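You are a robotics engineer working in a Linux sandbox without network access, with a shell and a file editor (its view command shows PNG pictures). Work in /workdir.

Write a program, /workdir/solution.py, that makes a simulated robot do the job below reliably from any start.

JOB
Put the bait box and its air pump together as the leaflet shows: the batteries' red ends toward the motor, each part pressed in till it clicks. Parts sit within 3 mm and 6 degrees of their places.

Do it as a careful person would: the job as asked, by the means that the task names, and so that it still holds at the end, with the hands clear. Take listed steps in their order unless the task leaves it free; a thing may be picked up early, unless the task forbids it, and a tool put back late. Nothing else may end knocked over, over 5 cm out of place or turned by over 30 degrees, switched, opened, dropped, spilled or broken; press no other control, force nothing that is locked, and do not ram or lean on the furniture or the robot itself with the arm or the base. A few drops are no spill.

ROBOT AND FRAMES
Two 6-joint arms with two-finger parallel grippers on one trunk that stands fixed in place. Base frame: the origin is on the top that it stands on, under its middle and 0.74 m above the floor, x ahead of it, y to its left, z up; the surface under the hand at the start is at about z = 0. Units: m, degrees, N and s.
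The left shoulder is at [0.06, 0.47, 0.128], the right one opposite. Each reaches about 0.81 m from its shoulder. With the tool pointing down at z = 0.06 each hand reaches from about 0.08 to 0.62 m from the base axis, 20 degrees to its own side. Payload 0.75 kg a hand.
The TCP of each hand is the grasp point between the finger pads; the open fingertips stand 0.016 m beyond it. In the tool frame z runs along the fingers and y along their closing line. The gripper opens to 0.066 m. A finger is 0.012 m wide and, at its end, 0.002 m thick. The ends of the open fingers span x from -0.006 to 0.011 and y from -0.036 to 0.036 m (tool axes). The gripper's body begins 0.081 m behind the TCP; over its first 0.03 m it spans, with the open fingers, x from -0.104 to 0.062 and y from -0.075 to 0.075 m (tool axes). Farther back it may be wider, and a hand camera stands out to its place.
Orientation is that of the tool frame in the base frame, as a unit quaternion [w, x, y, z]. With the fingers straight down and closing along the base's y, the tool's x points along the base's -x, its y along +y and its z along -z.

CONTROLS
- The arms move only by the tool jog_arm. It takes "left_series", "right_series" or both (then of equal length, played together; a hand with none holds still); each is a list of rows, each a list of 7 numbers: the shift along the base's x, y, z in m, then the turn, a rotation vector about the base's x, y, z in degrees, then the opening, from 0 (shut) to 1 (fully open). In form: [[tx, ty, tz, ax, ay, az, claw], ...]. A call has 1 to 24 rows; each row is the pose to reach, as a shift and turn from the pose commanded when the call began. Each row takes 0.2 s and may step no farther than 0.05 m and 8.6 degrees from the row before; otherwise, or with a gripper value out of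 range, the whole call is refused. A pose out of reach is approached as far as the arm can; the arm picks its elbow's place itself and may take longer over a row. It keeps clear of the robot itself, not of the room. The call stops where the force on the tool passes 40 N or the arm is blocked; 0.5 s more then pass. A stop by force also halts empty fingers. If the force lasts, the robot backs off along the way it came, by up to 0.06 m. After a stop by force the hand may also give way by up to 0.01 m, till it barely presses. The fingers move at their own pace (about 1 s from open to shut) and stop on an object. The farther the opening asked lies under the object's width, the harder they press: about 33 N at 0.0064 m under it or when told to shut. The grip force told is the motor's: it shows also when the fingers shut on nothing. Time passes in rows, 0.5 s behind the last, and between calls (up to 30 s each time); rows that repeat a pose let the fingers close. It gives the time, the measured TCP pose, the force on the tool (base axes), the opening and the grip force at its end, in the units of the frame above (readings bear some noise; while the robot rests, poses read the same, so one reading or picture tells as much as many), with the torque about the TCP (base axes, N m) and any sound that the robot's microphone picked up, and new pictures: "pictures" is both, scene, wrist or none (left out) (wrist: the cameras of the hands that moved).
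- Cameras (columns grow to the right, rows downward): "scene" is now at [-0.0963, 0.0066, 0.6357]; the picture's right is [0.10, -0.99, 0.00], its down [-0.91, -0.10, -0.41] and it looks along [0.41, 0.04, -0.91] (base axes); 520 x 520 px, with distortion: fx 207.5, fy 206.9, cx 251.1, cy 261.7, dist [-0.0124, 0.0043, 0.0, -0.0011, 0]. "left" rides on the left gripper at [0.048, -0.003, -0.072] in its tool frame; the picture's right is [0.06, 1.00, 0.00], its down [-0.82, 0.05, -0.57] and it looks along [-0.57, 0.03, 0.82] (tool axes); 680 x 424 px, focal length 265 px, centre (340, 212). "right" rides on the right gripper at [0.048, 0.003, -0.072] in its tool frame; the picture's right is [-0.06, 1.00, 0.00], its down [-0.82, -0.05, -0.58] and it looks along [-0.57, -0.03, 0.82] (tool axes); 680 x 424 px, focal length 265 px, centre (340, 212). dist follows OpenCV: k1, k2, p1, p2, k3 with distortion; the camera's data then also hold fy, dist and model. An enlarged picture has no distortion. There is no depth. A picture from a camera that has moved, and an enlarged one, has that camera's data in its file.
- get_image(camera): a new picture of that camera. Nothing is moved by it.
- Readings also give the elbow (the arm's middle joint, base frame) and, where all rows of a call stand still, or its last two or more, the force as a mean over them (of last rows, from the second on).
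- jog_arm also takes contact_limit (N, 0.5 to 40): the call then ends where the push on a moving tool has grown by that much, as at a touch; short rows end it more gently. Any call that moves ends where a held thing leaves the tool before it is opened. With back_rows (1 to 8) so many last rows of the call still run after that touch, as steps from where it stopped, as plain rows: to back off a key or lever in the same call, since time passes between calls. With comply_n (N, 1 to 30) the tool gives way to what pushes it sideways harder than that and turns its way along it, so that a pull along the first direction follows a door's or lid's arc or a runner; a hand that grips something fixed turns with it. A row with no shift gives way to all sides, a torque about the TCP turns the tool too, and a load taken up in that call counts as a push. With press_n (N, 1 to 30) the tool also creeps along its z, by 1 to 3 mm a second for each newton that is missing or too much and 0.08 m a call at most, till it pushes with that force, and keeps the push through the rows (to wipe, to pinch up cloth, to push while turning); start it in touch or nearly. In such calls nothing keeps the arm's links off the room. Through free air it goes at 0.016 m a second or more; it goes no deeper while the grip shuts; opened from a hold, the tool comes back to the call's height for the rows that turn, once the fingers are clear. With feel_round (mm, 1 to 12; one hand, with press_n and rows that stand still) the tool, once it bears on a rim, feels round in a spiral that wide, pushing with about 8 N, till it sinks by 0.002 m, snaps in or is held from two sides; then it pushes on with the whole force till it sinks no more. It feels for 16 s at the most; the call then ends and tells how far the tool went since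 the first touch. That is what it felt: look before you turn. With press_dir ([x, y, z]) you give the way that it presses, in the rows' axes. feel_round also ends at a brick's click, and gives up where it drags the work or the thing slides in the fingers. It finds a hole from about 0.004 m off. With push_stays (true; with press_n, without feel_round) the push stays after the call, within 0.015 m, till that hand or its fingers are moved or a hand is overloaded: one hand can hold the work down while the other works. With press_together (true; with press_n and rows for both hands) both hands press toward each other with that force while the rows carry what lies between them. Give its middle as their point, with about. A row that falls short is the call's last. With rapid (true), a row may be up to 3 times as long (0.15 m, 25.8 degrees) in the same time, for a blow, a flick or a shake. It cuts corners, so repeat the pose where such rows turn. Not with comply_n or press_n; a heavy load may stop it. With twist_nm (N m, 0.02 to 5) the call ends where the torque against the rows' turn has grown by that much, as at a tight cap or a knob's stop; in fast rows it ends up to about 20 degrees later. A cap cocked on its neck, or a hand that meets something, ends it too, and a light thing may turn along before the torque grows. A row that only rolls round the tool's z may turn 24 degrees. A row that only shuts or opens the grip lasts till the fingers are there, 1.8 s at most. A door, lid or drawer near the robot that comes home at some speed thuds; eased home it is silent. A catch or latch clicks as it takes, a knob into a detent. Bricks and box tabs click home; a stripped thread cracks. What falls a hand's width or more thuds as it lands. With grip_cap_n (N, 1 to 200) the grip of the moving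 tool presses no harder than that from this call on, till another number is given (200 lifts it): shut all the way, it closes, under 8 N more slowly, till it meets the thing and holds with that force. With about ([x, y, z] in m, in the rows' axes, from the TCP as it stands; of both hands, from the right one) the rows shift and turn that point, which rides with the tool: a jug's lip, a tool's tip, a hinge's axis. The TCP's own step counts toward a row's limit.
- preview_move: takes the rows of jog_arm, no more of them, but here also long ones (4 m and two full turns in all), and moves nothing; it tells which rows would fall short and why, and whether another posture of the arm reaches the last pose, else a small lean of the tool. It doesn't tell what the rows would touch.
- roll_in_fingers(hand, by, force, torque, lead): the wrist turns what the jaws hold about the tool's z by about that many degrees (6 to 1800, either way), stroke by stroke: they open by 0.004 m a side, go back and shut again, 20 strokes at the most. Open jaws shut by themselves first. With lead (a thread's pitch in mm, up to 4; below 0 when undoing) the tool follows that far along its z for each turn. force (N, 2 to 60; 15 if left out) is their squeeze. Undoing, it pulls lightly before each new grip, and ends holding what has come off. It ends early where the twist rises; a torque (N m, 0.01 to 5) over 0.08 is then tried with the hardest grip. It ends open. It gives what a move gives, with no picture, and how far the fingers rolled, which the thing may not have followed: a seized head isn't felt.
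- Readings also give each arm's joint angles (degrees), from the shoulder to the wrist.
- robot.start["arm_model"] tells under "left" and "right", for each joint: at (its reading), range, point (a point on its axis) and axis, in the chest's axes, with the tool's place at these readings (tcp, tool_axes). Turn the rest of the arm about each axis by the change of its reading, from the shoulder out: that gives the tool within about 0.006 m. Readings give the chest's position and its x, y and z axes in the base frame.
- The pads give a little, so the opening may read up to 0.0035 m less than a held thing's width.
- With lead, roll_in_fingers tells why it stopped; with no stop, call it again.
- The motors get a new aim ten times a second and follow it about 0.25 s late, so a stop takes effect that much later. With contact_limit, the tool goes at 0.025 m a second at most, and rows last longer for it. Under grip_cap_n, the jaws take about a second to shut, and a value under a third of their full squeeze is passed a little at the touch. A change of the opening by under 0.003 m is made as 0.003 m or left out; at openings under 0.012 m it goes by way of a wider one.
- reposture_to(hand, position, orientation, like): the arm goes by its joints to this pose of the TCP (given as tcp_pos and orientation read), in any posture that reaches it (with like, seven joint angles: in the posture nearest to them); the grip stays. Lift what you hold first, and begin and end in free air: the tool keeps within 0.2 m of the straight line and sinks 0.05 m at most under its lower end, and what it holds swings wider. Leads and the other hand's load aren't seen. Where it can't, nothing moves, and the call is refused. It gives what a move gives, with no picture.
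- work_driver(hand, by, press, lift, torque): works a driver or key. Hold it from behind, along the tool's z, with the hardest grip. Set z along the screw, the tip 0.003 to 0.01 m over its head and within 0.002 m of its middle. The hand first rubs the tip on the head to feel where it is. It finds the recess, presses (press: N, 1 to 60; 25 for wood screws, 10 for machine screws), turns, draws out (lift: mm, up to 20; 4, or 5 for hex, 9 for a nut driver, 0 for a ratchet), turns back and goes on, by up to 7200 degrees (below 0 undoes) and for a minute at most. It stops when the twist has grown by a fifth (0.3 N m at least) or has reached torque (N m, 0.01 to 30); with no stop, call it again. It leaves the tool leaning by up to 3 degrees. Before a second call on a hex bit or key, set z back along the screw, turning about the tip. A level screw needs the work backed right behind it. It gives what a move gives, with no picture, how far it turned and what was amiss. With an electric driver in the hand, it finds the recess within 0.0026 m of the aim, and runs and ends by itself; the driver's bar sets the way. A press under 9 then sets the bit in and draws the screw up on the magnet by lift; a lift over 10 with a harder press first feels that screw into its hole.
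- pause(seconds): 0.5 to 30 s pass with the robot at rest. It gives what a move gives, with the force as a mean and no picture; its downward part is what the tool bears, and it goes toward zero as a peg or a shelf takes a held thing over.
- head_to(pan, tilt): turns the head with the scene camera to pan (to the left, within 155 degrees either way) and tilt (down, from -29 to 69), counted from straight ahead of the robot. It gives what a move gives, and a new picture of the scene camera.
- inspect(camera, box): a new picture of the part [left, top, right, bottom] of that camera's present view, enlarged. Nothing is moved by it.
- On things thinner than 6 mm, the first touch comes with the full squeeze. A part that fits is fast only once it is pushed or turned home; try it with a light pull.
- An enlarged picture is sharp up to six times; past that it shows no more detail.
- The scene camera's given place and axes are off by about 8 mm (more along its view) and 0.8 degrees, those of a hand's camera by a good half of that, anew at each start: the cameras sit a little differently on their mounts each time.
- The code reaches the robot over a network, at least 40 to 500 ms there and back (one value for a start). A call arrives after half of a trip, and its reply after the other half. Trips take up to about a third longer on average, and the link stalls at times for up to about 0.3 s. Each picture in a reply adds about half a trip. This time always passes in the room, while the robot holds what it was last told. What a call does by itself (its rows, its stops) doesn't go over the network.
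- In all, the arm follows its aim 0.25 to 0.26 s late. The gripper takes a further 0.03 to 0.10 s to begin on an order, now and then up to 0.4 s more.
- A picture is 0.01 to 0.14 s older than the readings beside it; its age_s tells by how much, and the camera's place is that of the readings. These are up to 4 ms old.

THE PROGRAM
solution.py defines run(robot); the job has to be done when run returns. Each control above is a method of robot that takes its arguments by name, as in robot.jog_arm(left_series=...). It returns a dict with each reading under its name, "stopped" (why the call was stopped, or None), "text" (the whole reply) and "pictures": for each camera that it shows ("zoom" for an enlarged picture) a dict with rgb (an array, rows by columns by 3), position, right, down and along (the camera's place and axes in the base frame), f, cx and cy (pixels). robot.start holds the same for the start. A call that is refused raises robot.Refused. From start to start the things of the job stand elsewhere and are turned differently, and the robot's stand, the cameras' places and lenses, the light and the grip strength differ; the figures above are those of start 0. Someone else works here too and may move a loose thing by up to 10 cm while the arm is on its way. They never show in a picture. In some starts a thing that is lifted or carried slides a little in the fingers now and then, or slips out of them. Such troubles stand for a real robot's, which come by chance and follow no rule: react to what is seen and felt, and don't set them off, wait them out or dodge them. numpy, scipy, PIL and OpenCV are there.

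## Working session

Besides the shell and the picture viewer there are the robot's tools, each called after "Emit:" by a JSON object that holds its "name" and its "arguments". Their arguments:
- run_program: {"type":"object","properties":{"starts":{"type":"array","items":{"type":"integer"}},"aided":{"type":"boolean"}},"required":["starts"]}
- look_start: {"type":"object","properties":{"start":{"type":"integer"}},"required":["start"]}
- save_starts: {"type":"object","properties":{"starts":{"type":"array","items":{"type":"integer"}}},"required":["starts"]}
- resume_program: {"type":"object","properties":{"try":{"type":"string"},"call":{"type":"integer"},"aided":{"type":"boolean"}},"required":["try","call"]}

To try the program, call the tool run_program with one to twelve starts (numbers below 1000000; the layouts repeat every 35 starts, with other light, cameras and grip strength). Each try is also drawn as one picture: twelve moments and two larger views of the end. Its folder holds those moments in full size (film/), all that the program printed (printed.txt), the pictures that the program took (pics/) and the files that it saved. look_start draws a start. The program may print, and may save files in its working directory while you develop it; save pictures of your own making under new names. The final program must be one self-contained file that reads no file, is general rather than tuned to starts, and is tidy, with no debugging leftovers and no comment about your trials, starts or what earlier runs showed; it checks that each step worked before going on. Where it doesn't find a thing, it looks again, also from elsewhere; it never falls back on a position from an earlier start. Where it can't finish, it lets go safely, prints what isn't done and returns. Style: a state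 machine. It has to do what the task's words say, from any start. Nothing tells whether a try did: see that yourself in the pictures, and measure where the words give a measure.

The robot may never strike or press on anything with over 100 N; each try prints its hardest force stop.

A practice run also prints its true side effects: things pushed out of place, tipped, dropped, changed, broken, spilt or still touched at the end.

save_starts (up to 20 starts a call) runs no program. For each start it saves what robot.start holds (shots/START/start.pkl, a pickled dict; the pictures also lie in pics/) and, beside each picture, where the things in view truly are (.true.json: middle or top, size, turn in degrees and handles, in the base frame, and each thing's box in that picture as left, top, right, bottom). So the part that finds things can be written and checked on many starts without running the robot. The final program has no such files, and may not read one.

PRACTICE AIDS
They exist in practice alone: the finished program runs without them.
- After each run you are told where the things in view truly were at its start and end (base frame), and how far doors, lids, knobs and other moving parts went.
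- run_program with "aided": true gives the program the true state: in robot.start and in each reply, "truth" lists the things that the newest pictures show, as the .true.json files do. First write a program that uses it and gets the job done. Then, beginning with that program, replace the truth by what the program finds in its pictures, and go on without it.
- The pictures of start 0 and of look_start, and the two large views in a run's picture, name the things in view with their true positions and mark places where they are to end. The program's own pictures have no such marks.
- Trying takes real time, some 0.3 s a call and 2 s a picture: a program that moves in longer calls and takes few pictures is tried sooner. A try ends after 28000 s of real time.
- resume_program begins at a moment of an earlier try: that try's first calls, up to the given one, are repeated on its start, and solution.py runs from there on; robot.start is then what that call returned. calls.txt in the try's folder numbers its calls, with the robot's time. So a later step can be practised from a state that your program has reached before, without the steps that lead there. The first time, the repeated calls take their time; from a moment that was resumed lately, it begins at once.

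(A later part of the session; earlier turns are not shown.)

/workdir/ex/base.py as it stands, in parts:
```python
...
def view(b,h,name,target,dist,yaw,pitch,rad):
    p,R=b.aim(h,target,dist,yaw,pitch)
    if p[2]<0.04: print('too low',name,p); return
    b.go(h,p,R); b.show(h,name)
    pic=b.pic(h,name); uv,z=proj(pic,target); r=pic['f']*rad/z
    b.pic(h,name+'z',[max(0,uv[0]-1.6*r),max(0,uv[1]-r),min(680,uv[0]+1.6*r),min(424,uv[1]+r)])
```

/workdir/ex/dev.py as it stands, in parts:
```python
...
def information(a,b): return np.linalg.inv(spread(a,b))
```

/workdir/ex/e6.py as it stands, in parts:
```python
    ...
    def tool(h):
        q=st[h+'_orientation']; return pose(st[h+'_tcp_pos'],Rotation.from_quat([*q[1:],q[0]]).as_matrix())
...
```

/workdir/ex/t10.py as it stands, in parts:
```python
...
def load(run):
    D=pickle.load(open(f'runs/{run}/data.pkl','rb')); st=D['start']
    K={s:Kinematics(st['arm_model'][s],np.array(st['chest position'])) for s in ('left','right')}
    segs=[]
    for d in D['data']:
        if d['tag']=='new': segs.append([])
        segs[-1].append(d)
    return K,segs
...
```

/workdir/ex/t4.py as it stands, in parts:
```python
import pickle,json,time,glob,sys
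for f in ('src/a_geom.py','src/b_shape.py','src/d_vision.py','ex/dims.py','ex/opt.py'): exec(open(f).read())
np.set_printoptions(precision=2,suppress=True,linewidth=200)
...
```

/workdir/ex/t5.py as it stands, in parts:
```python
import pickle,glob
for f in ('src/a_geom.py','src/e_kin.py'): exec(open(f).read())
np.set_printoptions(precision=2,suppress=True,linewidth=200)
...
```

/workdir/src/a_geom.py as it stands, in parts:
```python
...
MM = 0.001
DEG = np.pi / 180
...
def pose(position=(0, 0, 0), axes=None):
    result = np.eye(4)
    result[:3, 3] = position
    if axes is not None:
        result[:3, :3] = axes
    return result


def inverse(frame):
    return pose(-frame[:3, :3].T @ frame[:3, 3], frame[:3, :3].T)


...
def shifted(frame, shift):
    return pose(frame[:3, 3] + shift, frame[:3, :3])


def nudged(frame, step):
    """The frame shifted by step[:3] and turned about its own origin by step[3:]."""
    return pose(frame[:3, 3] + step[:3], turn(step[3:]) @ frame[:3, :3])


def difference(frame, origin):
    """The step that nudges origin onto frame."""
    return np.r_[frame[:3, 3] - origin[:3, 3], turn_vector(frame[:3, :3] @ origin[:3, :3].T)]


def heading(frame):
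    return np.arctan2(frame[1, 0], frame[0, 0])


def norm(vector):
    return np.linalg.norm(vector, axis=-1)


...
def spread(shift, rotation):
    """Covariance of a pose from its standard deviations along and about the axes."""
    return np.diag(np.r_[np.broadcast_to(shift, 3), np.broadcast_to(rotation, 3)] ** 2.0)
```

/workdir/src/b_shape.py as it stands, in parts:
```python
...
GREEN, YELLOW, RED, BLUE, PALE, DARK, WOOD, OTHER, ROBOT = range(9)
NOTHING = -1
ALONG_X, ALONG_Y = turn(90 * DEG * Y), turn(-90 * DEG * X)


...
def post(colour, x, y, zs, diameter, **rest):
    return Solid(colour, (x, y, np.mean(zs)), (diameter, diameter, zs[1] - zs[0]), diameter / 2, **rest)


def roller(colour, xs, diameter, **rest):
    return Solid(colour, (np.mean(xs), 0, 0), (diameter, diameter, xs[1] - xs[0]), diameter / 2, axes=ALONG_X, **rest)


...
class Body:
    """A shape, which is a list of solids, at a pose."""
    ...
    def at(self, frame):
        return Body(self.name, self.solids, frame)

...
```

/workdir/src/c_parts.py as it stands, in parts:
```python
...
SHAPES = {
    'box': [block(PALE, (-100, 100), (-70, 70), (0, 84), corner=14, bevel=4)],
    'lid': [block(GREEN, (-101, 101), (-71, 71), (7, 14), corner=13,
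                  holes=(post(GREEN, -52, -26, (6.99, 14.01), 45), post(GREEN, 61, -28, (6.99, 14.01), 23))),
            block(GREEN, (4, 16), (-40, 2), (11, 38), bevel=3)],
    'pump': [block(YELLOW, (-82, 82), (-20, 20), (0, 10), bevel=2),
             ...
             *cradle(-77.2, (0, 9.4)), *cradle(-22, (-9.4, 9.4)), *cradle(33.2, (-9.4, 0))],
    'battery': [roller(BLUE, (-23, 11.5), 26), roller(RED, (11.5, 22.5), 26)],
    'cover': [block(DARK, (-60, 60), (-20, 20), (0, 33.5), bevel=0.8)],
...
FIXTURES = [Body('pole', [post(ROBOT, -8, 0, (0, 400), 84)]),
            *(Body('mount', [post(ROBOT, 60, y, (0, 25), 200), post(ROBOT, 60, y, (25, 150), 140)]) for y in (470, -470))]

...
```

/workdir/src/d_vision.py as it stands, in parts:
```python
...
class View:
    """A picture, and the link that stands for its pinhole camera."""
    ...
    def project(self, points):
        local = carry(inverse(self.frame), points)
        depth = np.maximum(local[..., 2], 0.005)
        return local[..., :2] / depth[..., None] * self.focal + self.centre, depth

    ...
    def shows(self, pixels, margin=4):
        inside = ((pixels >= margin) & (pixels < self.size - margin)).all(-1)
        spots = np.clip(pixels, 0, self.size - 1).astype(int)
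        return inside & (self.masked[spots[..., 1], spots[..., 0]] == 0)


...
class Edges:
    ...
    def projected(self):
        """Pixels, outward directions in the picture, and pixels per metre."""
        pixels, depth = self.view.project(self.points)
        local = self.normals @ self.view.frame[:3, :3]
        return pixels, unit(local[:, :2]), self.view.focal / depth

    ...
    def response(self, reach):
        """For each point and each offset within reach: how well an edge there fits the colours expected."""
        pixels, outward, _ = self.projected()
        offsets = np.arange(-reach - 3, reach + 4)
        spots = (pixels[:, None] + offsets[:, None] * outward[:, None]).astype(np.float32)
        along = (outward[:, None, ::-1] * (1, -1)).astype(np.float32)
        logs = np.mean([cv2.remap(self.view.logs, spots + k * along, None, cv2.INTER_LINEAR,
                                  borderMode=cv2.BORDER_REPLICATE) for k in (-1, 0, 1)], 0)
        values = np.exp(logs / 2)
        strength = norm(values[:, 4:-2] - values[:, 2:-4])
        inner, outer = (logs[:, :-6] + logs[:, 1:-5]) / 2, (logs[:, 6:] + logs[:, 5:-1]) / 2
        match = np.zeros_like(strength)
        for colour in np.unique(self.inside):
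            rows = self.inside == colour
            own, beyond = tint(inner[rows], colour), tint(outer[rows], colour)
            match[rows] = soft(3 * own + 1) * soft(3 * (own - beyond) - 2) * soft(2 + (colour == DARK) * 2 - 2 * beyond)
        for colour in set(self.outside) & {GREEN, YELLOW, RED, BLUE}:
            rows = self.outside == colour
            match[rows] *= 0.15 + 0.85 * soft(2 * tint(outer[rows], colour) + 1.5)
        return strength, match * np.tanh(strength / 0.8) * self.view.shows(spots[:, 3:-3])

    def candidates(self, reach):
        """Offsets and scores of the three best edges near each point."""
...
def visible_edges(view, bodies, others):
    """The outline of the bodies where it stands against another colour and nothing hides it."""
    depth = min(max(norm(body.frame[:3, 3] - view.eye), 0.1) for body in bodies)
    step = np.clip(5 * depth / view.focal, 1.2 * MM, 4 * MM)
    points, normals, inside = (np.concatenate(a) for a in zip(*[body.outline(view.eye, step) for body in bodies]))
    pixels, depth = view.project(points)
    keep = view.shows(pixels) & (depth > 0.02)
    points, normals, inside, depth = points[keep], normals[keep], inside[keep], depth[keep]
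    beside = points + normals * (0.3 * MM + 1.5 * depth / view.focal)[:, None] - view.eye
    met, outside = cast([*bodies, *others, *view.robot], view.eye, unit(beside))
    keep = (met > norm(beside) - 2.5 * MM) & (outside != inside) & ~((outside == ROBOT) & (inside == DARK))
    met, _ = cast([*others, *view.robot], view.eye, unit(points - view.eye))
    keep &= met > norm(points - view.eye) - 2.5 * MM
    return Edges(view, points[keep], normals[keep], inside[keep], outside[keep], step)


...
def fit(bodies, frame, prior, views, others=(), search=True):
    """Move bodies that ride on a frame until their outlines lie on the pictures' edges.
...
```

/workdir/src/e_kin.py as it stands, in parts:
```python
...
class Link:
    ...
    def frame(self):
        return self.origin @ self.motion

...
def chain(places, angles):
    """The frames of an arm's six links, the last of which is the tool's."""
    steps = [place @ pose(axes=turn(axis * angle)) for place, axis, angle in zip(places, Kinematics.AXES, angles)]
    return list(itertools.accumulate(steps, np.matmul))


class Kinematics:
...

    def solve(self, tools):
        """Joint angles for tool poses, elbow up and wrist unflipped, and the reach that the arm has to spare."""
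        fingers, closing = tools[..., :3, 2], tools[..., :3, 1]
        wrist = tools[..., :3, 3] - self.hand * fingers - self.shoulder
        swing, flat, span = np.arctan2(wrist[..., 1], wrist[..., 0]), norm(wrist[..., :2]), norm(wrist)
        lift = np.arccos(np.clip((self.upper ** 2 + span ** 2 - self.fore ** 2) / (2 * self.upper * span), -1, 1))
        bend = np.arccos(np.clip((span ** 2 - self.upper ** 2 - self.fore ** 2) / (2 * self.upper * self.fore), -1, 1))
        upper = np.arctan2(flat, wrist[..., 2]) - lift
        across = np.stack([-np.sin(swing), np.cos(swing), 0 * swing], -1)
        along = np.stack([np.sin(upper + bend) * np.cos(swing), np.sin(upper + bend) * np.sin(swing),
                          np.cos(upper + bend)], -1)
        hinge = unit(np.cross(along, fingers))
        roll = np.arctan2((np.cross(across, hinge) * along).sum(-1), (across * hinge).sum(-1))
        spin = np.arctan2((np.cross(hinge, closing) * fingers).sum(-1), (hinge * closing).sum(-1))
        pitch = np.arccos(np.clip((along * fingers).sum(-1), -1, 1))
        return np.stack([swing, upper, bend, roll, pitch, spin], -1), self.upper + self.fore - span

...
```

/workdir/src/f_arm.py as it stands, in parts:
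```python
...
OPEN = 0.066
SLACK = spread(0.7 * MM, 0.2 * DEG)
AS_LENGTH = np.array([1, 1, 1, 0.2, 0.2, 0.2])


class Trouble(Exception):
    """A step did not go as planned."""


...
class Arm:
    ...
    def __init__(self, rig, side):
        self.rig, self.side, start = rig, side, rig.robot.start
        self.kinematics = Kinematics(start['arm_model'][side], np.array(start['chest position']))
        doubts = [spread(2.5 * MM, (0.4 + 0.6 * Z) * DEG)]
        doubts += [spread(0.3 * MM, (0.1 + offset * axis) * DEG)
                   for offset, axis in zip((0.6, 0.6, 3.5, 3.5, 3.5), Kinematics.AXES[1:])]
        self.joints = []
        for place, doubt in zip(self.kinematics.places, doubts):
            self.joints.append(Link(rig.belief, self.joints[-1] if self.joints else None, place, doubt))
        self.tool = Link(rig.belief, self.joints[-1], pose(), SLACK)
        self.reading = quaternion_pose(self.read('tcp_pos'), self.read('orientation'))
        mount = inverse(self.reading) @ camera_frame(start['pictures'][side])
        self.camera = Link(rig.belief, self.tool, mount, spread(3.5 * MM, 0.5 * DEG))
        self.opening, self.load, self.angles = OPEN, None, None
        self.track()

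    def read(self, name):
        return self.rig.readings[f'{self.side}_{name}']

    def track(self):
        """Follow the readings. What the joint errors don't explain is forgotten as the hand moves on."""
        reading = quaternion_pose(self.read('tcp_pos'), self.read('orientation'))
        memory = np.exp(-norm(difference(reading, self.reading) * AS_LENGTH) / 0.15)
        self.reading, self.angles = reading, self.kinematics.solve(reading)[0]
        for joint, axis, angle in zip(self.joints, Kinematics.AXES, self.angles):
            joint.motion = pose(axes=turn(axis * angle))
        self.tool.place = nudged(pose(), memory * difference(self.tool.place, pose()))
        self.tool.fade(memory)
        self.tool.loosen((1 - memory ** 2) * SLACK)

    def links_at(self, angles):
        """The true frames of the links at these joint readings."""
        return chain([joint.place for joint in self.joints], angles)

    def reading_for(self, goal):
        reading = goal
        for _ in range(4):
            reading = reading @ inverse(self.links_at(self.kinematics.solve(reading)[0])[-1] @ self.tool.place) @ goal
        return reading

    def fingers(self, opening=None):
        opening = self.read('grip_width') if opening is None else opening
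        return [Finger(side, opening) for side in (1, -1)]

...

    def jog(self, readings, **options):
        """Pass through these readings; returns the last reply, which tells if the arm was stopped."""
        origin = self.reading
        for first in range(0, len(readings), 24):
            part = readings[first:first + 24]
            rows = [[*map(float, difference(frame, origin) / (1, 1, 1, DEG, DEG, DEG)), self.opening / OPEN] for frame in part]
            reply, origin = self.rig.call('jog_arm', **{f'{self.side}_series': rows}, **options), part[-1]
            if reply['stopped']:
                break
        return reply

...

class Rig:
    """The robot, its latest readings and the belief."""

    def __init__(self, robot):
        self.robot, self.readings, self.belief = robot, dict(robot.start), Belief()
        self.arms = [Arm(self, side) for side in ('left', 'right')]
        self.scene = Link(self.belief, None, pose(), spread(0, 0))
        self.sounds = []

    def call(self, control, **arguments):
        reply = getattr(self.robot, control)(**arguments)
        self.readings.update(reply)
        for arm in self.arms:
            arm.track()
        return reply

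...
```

View /workdir/v/a.png

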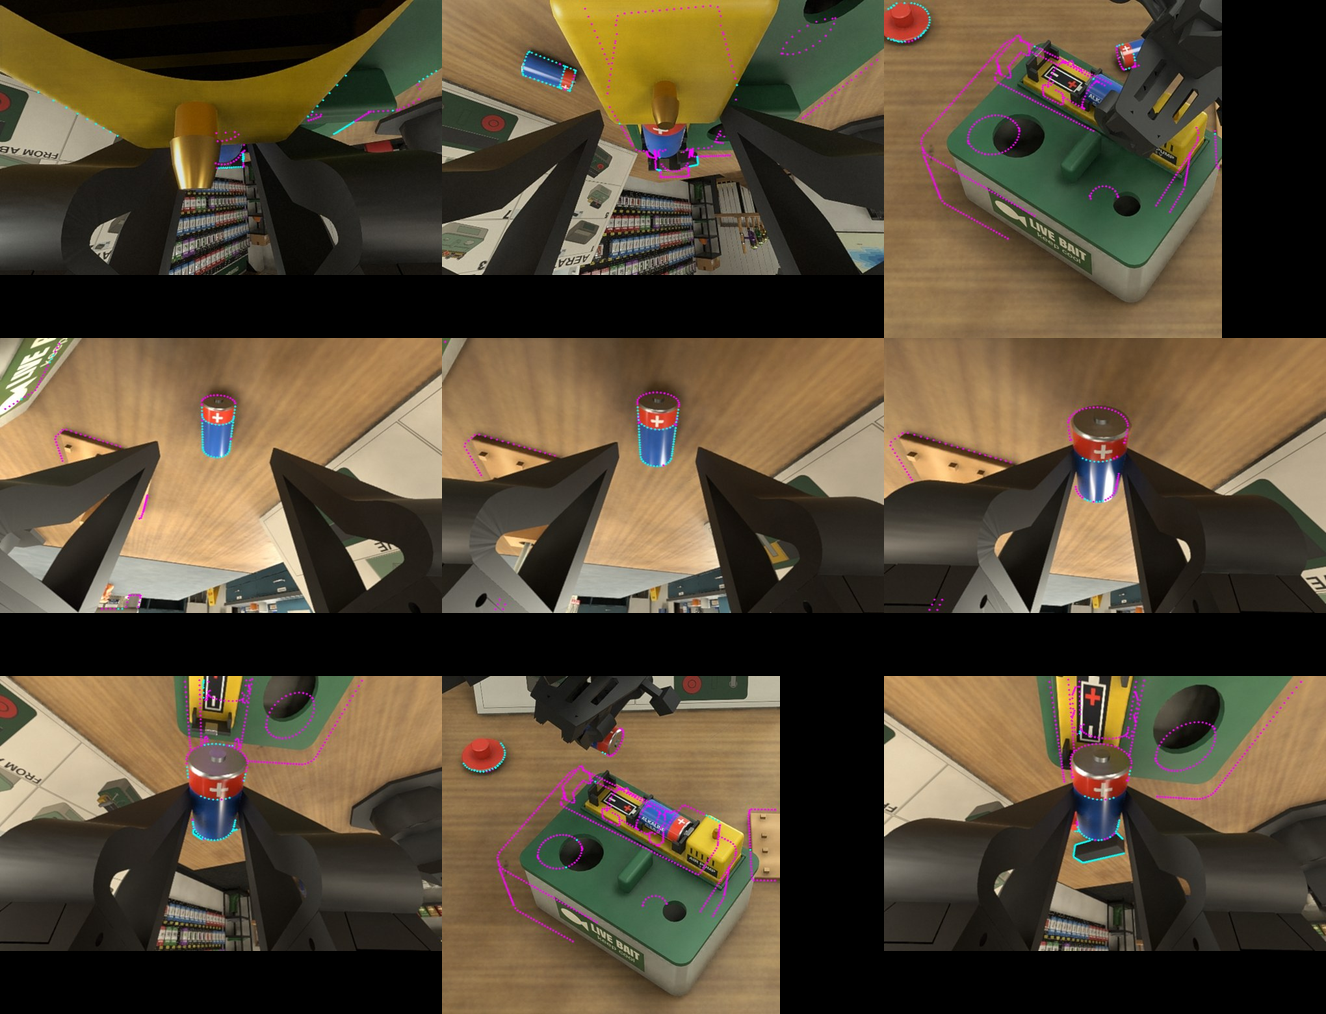

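```bash
cd /workdir && python3 - <<'E'
p='src/f_arm.py'; s=open(p).read()
i=s.index('    def jog(self'); j=s.index('class Rig:')
s=s[:i]+'''    def posture_for(self, goal):
        """The joint readings at which the tool truly is at the goal."""
        reading = goal
        for _ in range(4):
            reading = reading @ inverse(self.links_at(self.kinematics.solve(reading)[0])[-1] @ self.tool.place) @ goal
        return self.kinematics.solve(reading)[0]

    def rows(self, frames, origin):
        return [[*map(float, difference(frame, origin) / (1, 1, 1, DEG, DEG, DEG)), self.opening / OPEN] for frame in frames]

    def drive(self, postures, push=None):
        """Pass through joint postures, taking up each joint's play wherever it turns round.

        With a push, the soft joints are wound up so that the tool bears straight down with that force.
        """
        frames, last = [self.kinematics.tool(self.angles + self.slack + self.strain)], self.angles
        for posture in postures:
            self.slack, last = np.clip(self.slack + 5 * (posture - last), -PLAY, PLAY), posture
            command = posture + self.slack - (push or 0) * self.kinematics.levers(posture) / STIFFNESS
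            frames += line(frames[-1], self.kinematics.tool(command), 0.045, 8 * DEG)
        for first in range(1, len(frames), 24):
            reply = self.rig.call('jog_arm', **{f'{self.side}_series': self.rows(frames[first:first + 24], frames[first - 1])})
            if reply['stopped'] or 'out of reach' in reply['text']:
                self.slack, self.strain = 0 * PLAY, 0 * PLAY
                raise Trouble(f'the {self.side} arm {reply["stopped"] or "fell short"}')
        self.strain = 0 * PLAY if push is None else command - self.angles - self.slack

    def reaches(self, postures):
        """Whether the robot would let the arm pass through these postures."""
        picks = np.unique(np.linspace(0, len(postures) - 1, 24).astype(int))
        rows = self.rows([self.kinematics.tool(postures[k]) for k in picks], self.reading)
        return 'short' not in self.rig.robot.preview_move(**{f'{self.side}_series': rows})['text']

    def move(self, goal, pace=0.02):
        """Go along a straight line."""
        frames = line(self.reading, self.kinematics.tool(self.posture_for(goal)), pace, 5 * DEG)
        self.drive(self.kinematics.solve(np.array(frames))[0])

    def settle(self, goal, sideways=0.6 * MM, upright=2 * MM, angle=0.5 * DEG):
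        """Work against the joints' friction till the hand is at the goal."""
        for _ in range(7):
            error = difference(goal, self.tool.frame)
            if norm(error[:2]) < sideways and abs(error[2]) < upright and norm(error[3:]) < angle:
                return
            self.move(goal, pace=0.012)
            if goal[2, 3] < self.tool.frame[2, 3] - 3 * MM and self.read('force')[2] > 15:
                raise Trouble(f'the {self.side} hand met something')

    def sink(self, goal, limit, engaged=1.0):
        """Go down the vertical through the goal, pushing harder where held up, and unload again.

        It ends at a click, at the limit of force, or well below the goal. Until the tool is within the
        engaged height of the goal it only pushes gently.
        """
        push, clicks = 0.0, self.rig.clicks
        for _ in range(50):
            height = self.tool.frame[2, 3] - goal[2, 3]
            most = limit if height < engaged else GENTLE
            if self.rig.clicks > clicks or height < -6 * MM or push > most + 2 or self.read('force')[2] > 35:
                break
            self.drive([self.posture_for(shifted(goal, (height - SINK_STEP) * Z))], min(push, most))
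            missing = self.tool.frame[2, 3] - goal[2, 3] - height + SINK_STEP
            push = max(push + min(1.3 * missing / (self.kinematics.levers(self.angles) ** 2 / STIFFNESS).sum(), 3.5), 0)
        self.drive([self.angles] * 2)
        return self.rig.clicks > clicks

    def grip(self, opening):
        self.opening = float(np.clip(opening, 0, OPEN))
        self.drive([self.angles])


'''+s[j:]
i=s.index('    def reading_for('); j=s.index('    def fingers(')
s=s[:i]+s[j:]
s=s.replace('''        self.opening, self.load, self.angles = OPEN, None, None
''','''        self.opening, self.load, self.angles = OPEN, None, None
        self.slack, self.strain = 0 * PLAY, 0 * PLAY
''')
s=s.replace('''AS_LENGTH = np.array([1, 1, 1, 0.2, 0.2, 0.2])
''','''AS_LENGTH = np.array([1, 1, 1, 0.2, 0.2, 0.2])
PLAY = np.array([0.09, 0.62, 0.28, 0.15, 0.16, 0.14]) * DEG
STIFFNESS = np.array([350, 350, 350, 55, 55, 55])
SINK_STEP = 2 * MM
GENTLE = 7
''')
s=s.replace("SLACK = spread(0.7","UNEXPLAINED = spread(0.7").replace("pose(), SLACK)","pose(), UNEXPLAINED)").replace("* SLACK)","* UNEXPLAINED)")
s=s.replace("        self.sounds = []\n","        self.clicks = 0\n")
s=s.replace("""        self.readings.update(reply)
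""","""        self.readings.update(reply)
        self.clicks += any(sound in str(reply.get('heard')) for sound in ('snap', 'click'))
""")
open(p,'w').write(s)

p='src/a_geom.py'; s=open(p).read()
s=s.replace('''def heading(frame):''','''def line(first, last, shift, angle):
    """Frames from after the first up to the last, no farther apart than a shift and an angle."""
    step = difference(last, first)
    count = int(max(norm(step[:3]) / shift, norm(step[3:]) / angle)) + 1
    return [nudged(first, step * (k + 1) / count) for k in range(count)]


def heading(frame):''')
open(p,'w').write(s)

p='src/e_kin.py'; s=open(p).read()
s=s.replace('''    def solve(self, tools):''','''    def tool(self, angles):
        return chain(self.places, angles)[-1]

    def levers(self, angles):
        """How fast the tool rises as each joint turns."""
        links = chain(self.places, angles)
        return np.array([np.cross(link[:3, :3] @ axis, links[-1][:3, 3] - link[:3, 3])[2] for link, axis in zip(links, self.AXES)])

    def solve(self, tools):''')
open(p,'w').write(s)

p='src/d_vision.py'; s=open(p).read()
s=s.replace('''    keep &= met > norm(points - view.eye) - 2.5 * MM
''','''    keep &= (met > norm(points - view.eye) - 2.5 * MM) & ((inside != OTHER) | np.isin(outside, VIVID))
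    plain = inside == OTHER
    normals[plain], inside[plain], outside[plain] = -normals[plain], outside[plain], OTHER
''')
s=s.replace("set(self.outside) & {GREEN, YELLOW, RED, BLUE}","set(self.outside) & set(VIVID)")
open(p,'w').write(s)
p='src/b_shape.py'; s=open(p).read()
s=s.replace("NOTHING = -1\n","NOTHING = -1\nVIVID = (GREEN, YELLOW, RED, BLUE)\n")
open(p,'w').write(s)
p='src/c_parts.py'; s=open(p).read()
s=s.replace("""[roller(BLUE, (-23, 11.5), 26), roller(RED, (11.5, 22.5), 26)],""","""[roller(OTHER, (-25, -23), 26), roller(BLUE, (-23, 11.5), 26), roller(RED, (11.5, 22.5), 26),
                roller(OTHER, (22.5, 24), 26)],""")
s=s.replace("post(ROBOT, 60, y, (25, 150), 140)","post(ROBOT, 60, y, (25, 170), 200)")
open(p,'w').write(s)
E
cat > ex/rev.py <<'E'
# helpers to replay stored looks
exec(open('/workdir/ex/dev.py').read())
class Cam:
    def __init__(s,f): s.frame=f
def stored(path):
    o=pickle.load(open(path,'rb')); dec=lambda a: cv2.imdecode(a,-1) if a.ndim<=2 and a.shape[-1]!=680 and a.shape[-1]!=520 else a
    v=View(dict(rgb=dec(o['rgb']),f=o['focal'],cx=o['centre'][0]+.5,cy=o['centre'][1]+.5),Cam(o['frame'])); v.masked=dec(o['masked'])
    B=[Body(n,SHAPES[n],f) for n,f in o['things']]
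    return v,B,o
def overlay(view, bodies, others=(),k=1):
    im = cv2.resize(view.rgb,None,fx=k,fy=k,interpolation=cv2.INTER_CUBIC)
    for b in bodies:
        e = visible_edges(view, [b], [o for o in [*bodies, *others] if o is not b])
        if len(e.points) == 0: continue
        pix, out, sc = e.projected(); off, s = e.candidates(5)
        ok = ((np.abs(off) < 2.2 * np.hypot(.5, .2 * MM * sc)[:, None]) & (s > .15)).any(1)
        for p, g in zip(pix, ok): cv2.circle(im, tuple(np.rint(((p+.5)*k-.5) * 8).astype(int)), 10, (0, 255, 255) if g else (255, 0, 255), -1, cv2.LINE_AA, 3)
    return im
E
python3 - <<'E'
exec(open('/workdir/ex/rev.py').read())
tiles=[]
for path in ['runs/011_start2/o039.pkl','runs/011_start2/o041.pkl','runs/011_start10/o035.pkl','runs/011_start10/o037.pkl','runs/011_start10/o045.pkl','runs/011_start10/o047.pkl','runs/011_start10/o049.pkl','runs/011_start10/o008.pkl','runs/011_start0/o029.pkl','runs/011_start0/o031.pkl','runs/011_start10/o043.pkl','runs/011_start10/o002.pkl']:
    v,B,o=stored(path)
    bs=[b for b in B if b.name=='battery' and v.shows(v.project(b.frame[:3,3])[0][None],-5)[0]] or [b for b in B if b.name=='battery']
    b=min(bs,key=lambda b:norm(b.frame[:3,3]-v.eye)); others=[x for x in B if x is not b]
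    r=fit([b],b.frame,information(2*MM,2*DEG),[v],others); b=b.at(r.frame)
    c=v.project(b.frame[:3,3])[0]; d=norm(b.frame[:3,3]-v.eye); h=int(v.focal*0.04/d); k=330/(2*h)
    im=overlay(v,[b],others,k); im=cv2.getRectSubPix(im,(330,330),tuple(map(float,c*k)))
    cv2.putText(im,'%.2f'%r.share,(5,20),0,.7,(255,255,0),2); tiles.append(im)
cv2.imwrite('v/a.png',np.vstack([np.hstack(tiles[i:i+4]) for i in (0,4,8)])[...,::-1])
E
```

```text
(no output)
```

View /workdir/v/a.png

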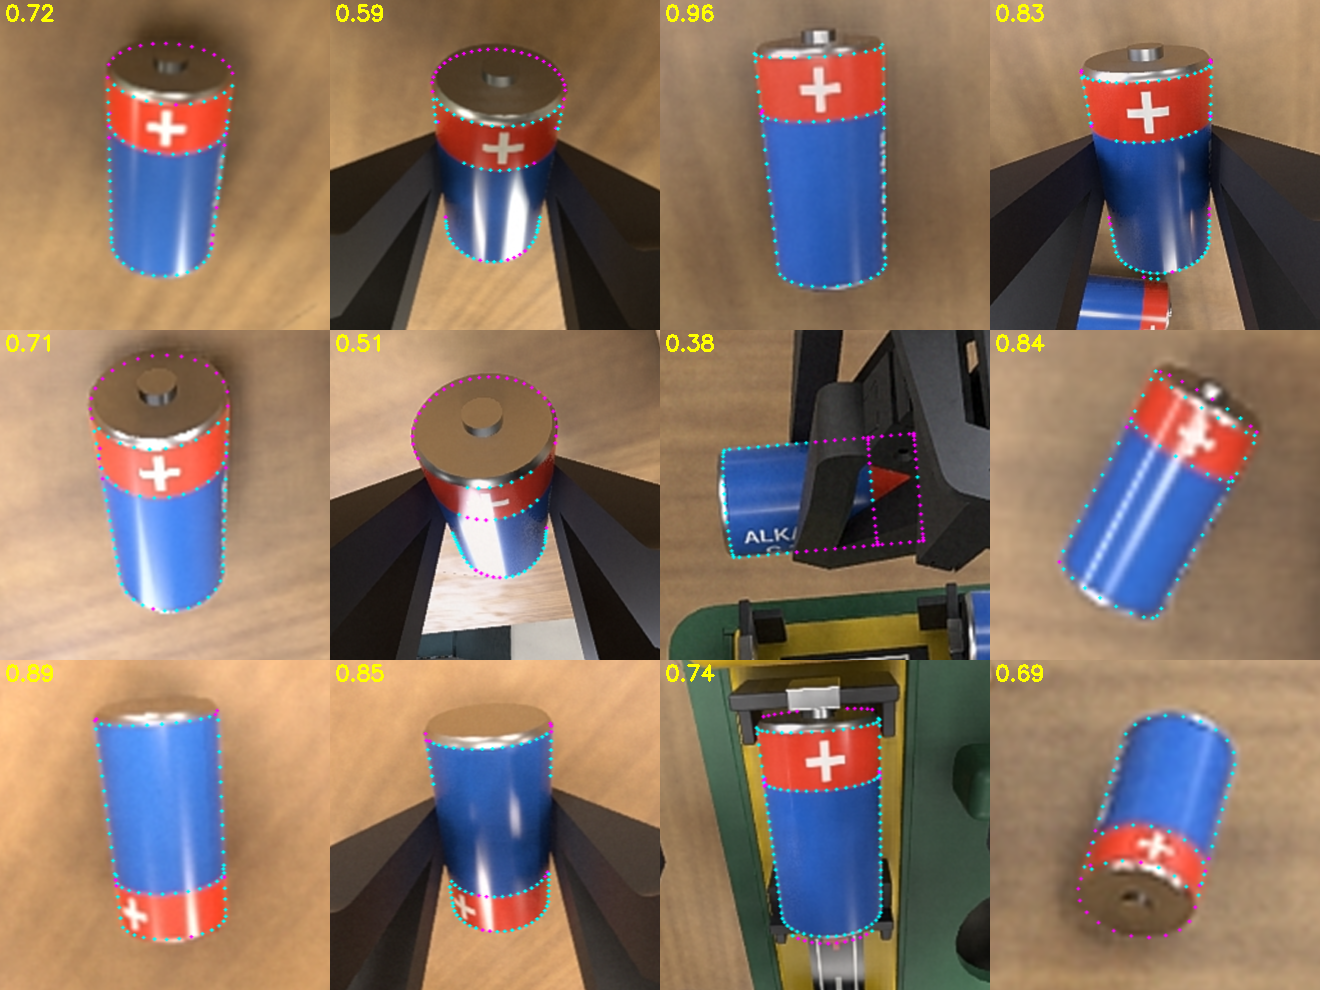

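```bash
cd /workdir && ls -la . src ex && cat mk.sh && wc -l src/*.py ex/*.py
```

```text
.:
total 108
drwxr-xr-x  9 agent agent  4096 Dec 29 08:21 .
drwxr-xr-x 22 root  root   4096 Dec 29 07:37 ..
drwxr-xr-x  2 agent agent  4096 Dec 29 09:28 ex
-rw-r--r--  1 agent agent   522 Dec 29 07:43 lay.py
-rwxr-xr-x  1 agent agent   196 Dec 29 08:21 mk.sh
-rw-r--r--  1 agent agent   547 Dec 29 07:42 mont.py
drwxr-xr-x  2 agent agent  4096 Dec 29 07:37 pics
drwxr-xr-x 20 agent agent  4096 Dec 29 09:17 runs
drwxr-xr-x 27 agent agent  4096 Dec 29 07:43 shots
-rw-r--r--  1 agent agent 59080 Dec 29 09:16 solution.py
drwxr-xr-x  2 agent agent  4096 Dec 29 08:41 src
drwxr-xr-x  3 agent agent  4096 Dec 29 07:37 start0
drwxr-xr-x  2 agent agent  4096 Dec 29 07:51 v

ex:
total 144
drwxr-xr-x 2 agent agent 4096 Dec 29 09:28 .
drwxr-xr-x 9 agent agent 4096 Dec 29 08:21 ..
-rw-r--r-- 1 agent agent 2860 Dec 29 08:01 base.py
-rw-r--r-- 1 agent agent 1585 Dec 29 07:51 cols.py
-rw-r--r-- 1 agent agent  812 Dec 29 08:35 dev.py
-rw-r--r-- 1 agent agent 3493 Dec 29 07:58 dims.py
-rw-r--r-- 1 agent agent  974 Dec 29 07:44 e1.py
-rw-r--r-- 1 agent agent 1123 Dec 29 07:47 e2.py
-rw-r--r-- 1 agent agent  642 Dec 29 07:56 e3.py
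-rw-r--r-- 1 agent agent 1258 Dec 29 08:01 e4.py
-rw-r--r-- 1 agent agent 1828 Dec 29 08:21 e5.py
-rw-r--r-- 1 agent agent 1361 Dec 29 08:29 e6.py
-rw-r--r-- 1 agent agent 3354 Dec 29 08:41 e7.py
-rw-r--r-- 1 agent agent 4843 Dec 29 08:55 e8.py
-rw-r--r-- 1 agent agent 1620 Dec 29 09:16 e9.py
-rw-r--r-- 1 agent agent 4891 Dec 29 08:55 hook.py
-rw-r--r-- 1 agent agent 3163 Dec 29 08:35 old_kin.py
-rw-r--r-- 1 agent agent 3375 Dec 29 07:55 opt.py
-rw-r--r-- 1 agent agent 1584 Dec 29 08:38 plan_test.py
-rw-r--r-- 1 agent agent 1165 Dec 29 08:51 plan_test2.py
-rw-r--r-- 1 agent agent  609 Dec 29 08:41 r1.py
-rw-r--r-- 1 agent agent 1058 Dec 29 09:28 rev.py
-rw-r--r-- 1 agent agent 1371 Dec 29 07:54 t1.py
-rw-r--r-- 1 agent agent 1422 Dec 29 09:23 t10.py
-rw-r--r-- 1 agent agent 1039 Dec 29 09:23 t11.py
-rw-r--r-- 1 agent agent  823 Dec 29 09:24 t12.py
-rw-r--r-- 1 agent agent  655 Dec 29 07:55 t2.py
-rw-r--r-- 1 agent agent 1451 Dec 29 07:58 t3.py
-rw-r--r-- 1 agent agent 3156 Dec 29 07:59 t4.py
-rw-r--r-- 1 agent agent  744 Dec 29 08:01 t5.py
-rw-r--r-- 1 agent agent 2036 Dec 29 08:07 t6.py
-rw-r--r-- 1 agent agent 1840 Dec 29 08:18 t7.py
-rw-r--r-- 1 agent agent  417 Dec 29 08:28 t8.py
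-rw-r--r-- 1 agent agent  656 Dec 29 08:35 t9.py

src:
total 72
drwxr-xr-x 2 agent agent  4096 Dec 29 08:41 .
drwxr-xr-x 9 agent agent  4096 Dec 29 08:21 ..
-rw-r--r-- 1 agent agent  2177 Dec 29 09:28 a_geom.py
-rw-r--r-- 1 agent agent  7936 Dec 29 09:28 b_shape.py
-rw-r--r-- 1 agent agent  3648 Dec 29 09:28 c_parts.py
-rw-r--r-- 1 agent agent 11130 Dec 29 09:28 d_vision.py
-rw-r--r-- 1 agent agent  6297 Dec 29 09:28 e_kin.py
-rw-r--r-- 1 agent agent 10597 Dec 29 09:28 f_arm.py
-rw-r--r-- 1 agent agent 11499 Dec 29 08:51 g_plan.py
-rw-r--r-- 1 agent agent  2748 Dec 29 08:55 i_cell.py
#!/bin/bash
# usage: mk.sh [extra files]  -> solution.py from src plus extras
cat src/*.py "$@" > solution.py && python3 -c "import ast;ast.parse(open('solution.py').read())" && wc -l solution.py
    80 src/a_geom.py
   160 src/b_shape.py
    63 src/c_parts.py
   217 src/d_vision.py
   136 src/e_kin.py
   207 src/f_arm.py
   228 src/g_plan.py
    62 src/i_cell.py
    52 ex/base.py
    27 ex/cols.py
    16 ex/dev.py
    53 ex/dims.py
    16 ex/e1.py
    23 ex/e2.py
    15 ex/e3.py
    19 ex/e4.py
    29 ex/e5.py
    24 ex/e6.py
    48 ex/e7.py
    74 ex/e8.py
    22 ex/e9.py
    78 ex/hook.py
    58 ex/old_kin.py
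    50 ex/opt.py
    24 ex/plan_test.py
    18 ex/plan_test2.py
     7 ex/r1.py
    18 ex/rev.py
    19 ex/t1.py
    28 ex/t10.py
    15 ex/t11.py
    14 ex/t12.py
    10 ex/t2.py
    23 ex/t3.py
    49 ex/t4.py
    13 ex/t5.py
    26 ex/t6.py
    30 ex/t7.py
     8 ex/t8.py
     9 ex/t9.py
  2068 total
```

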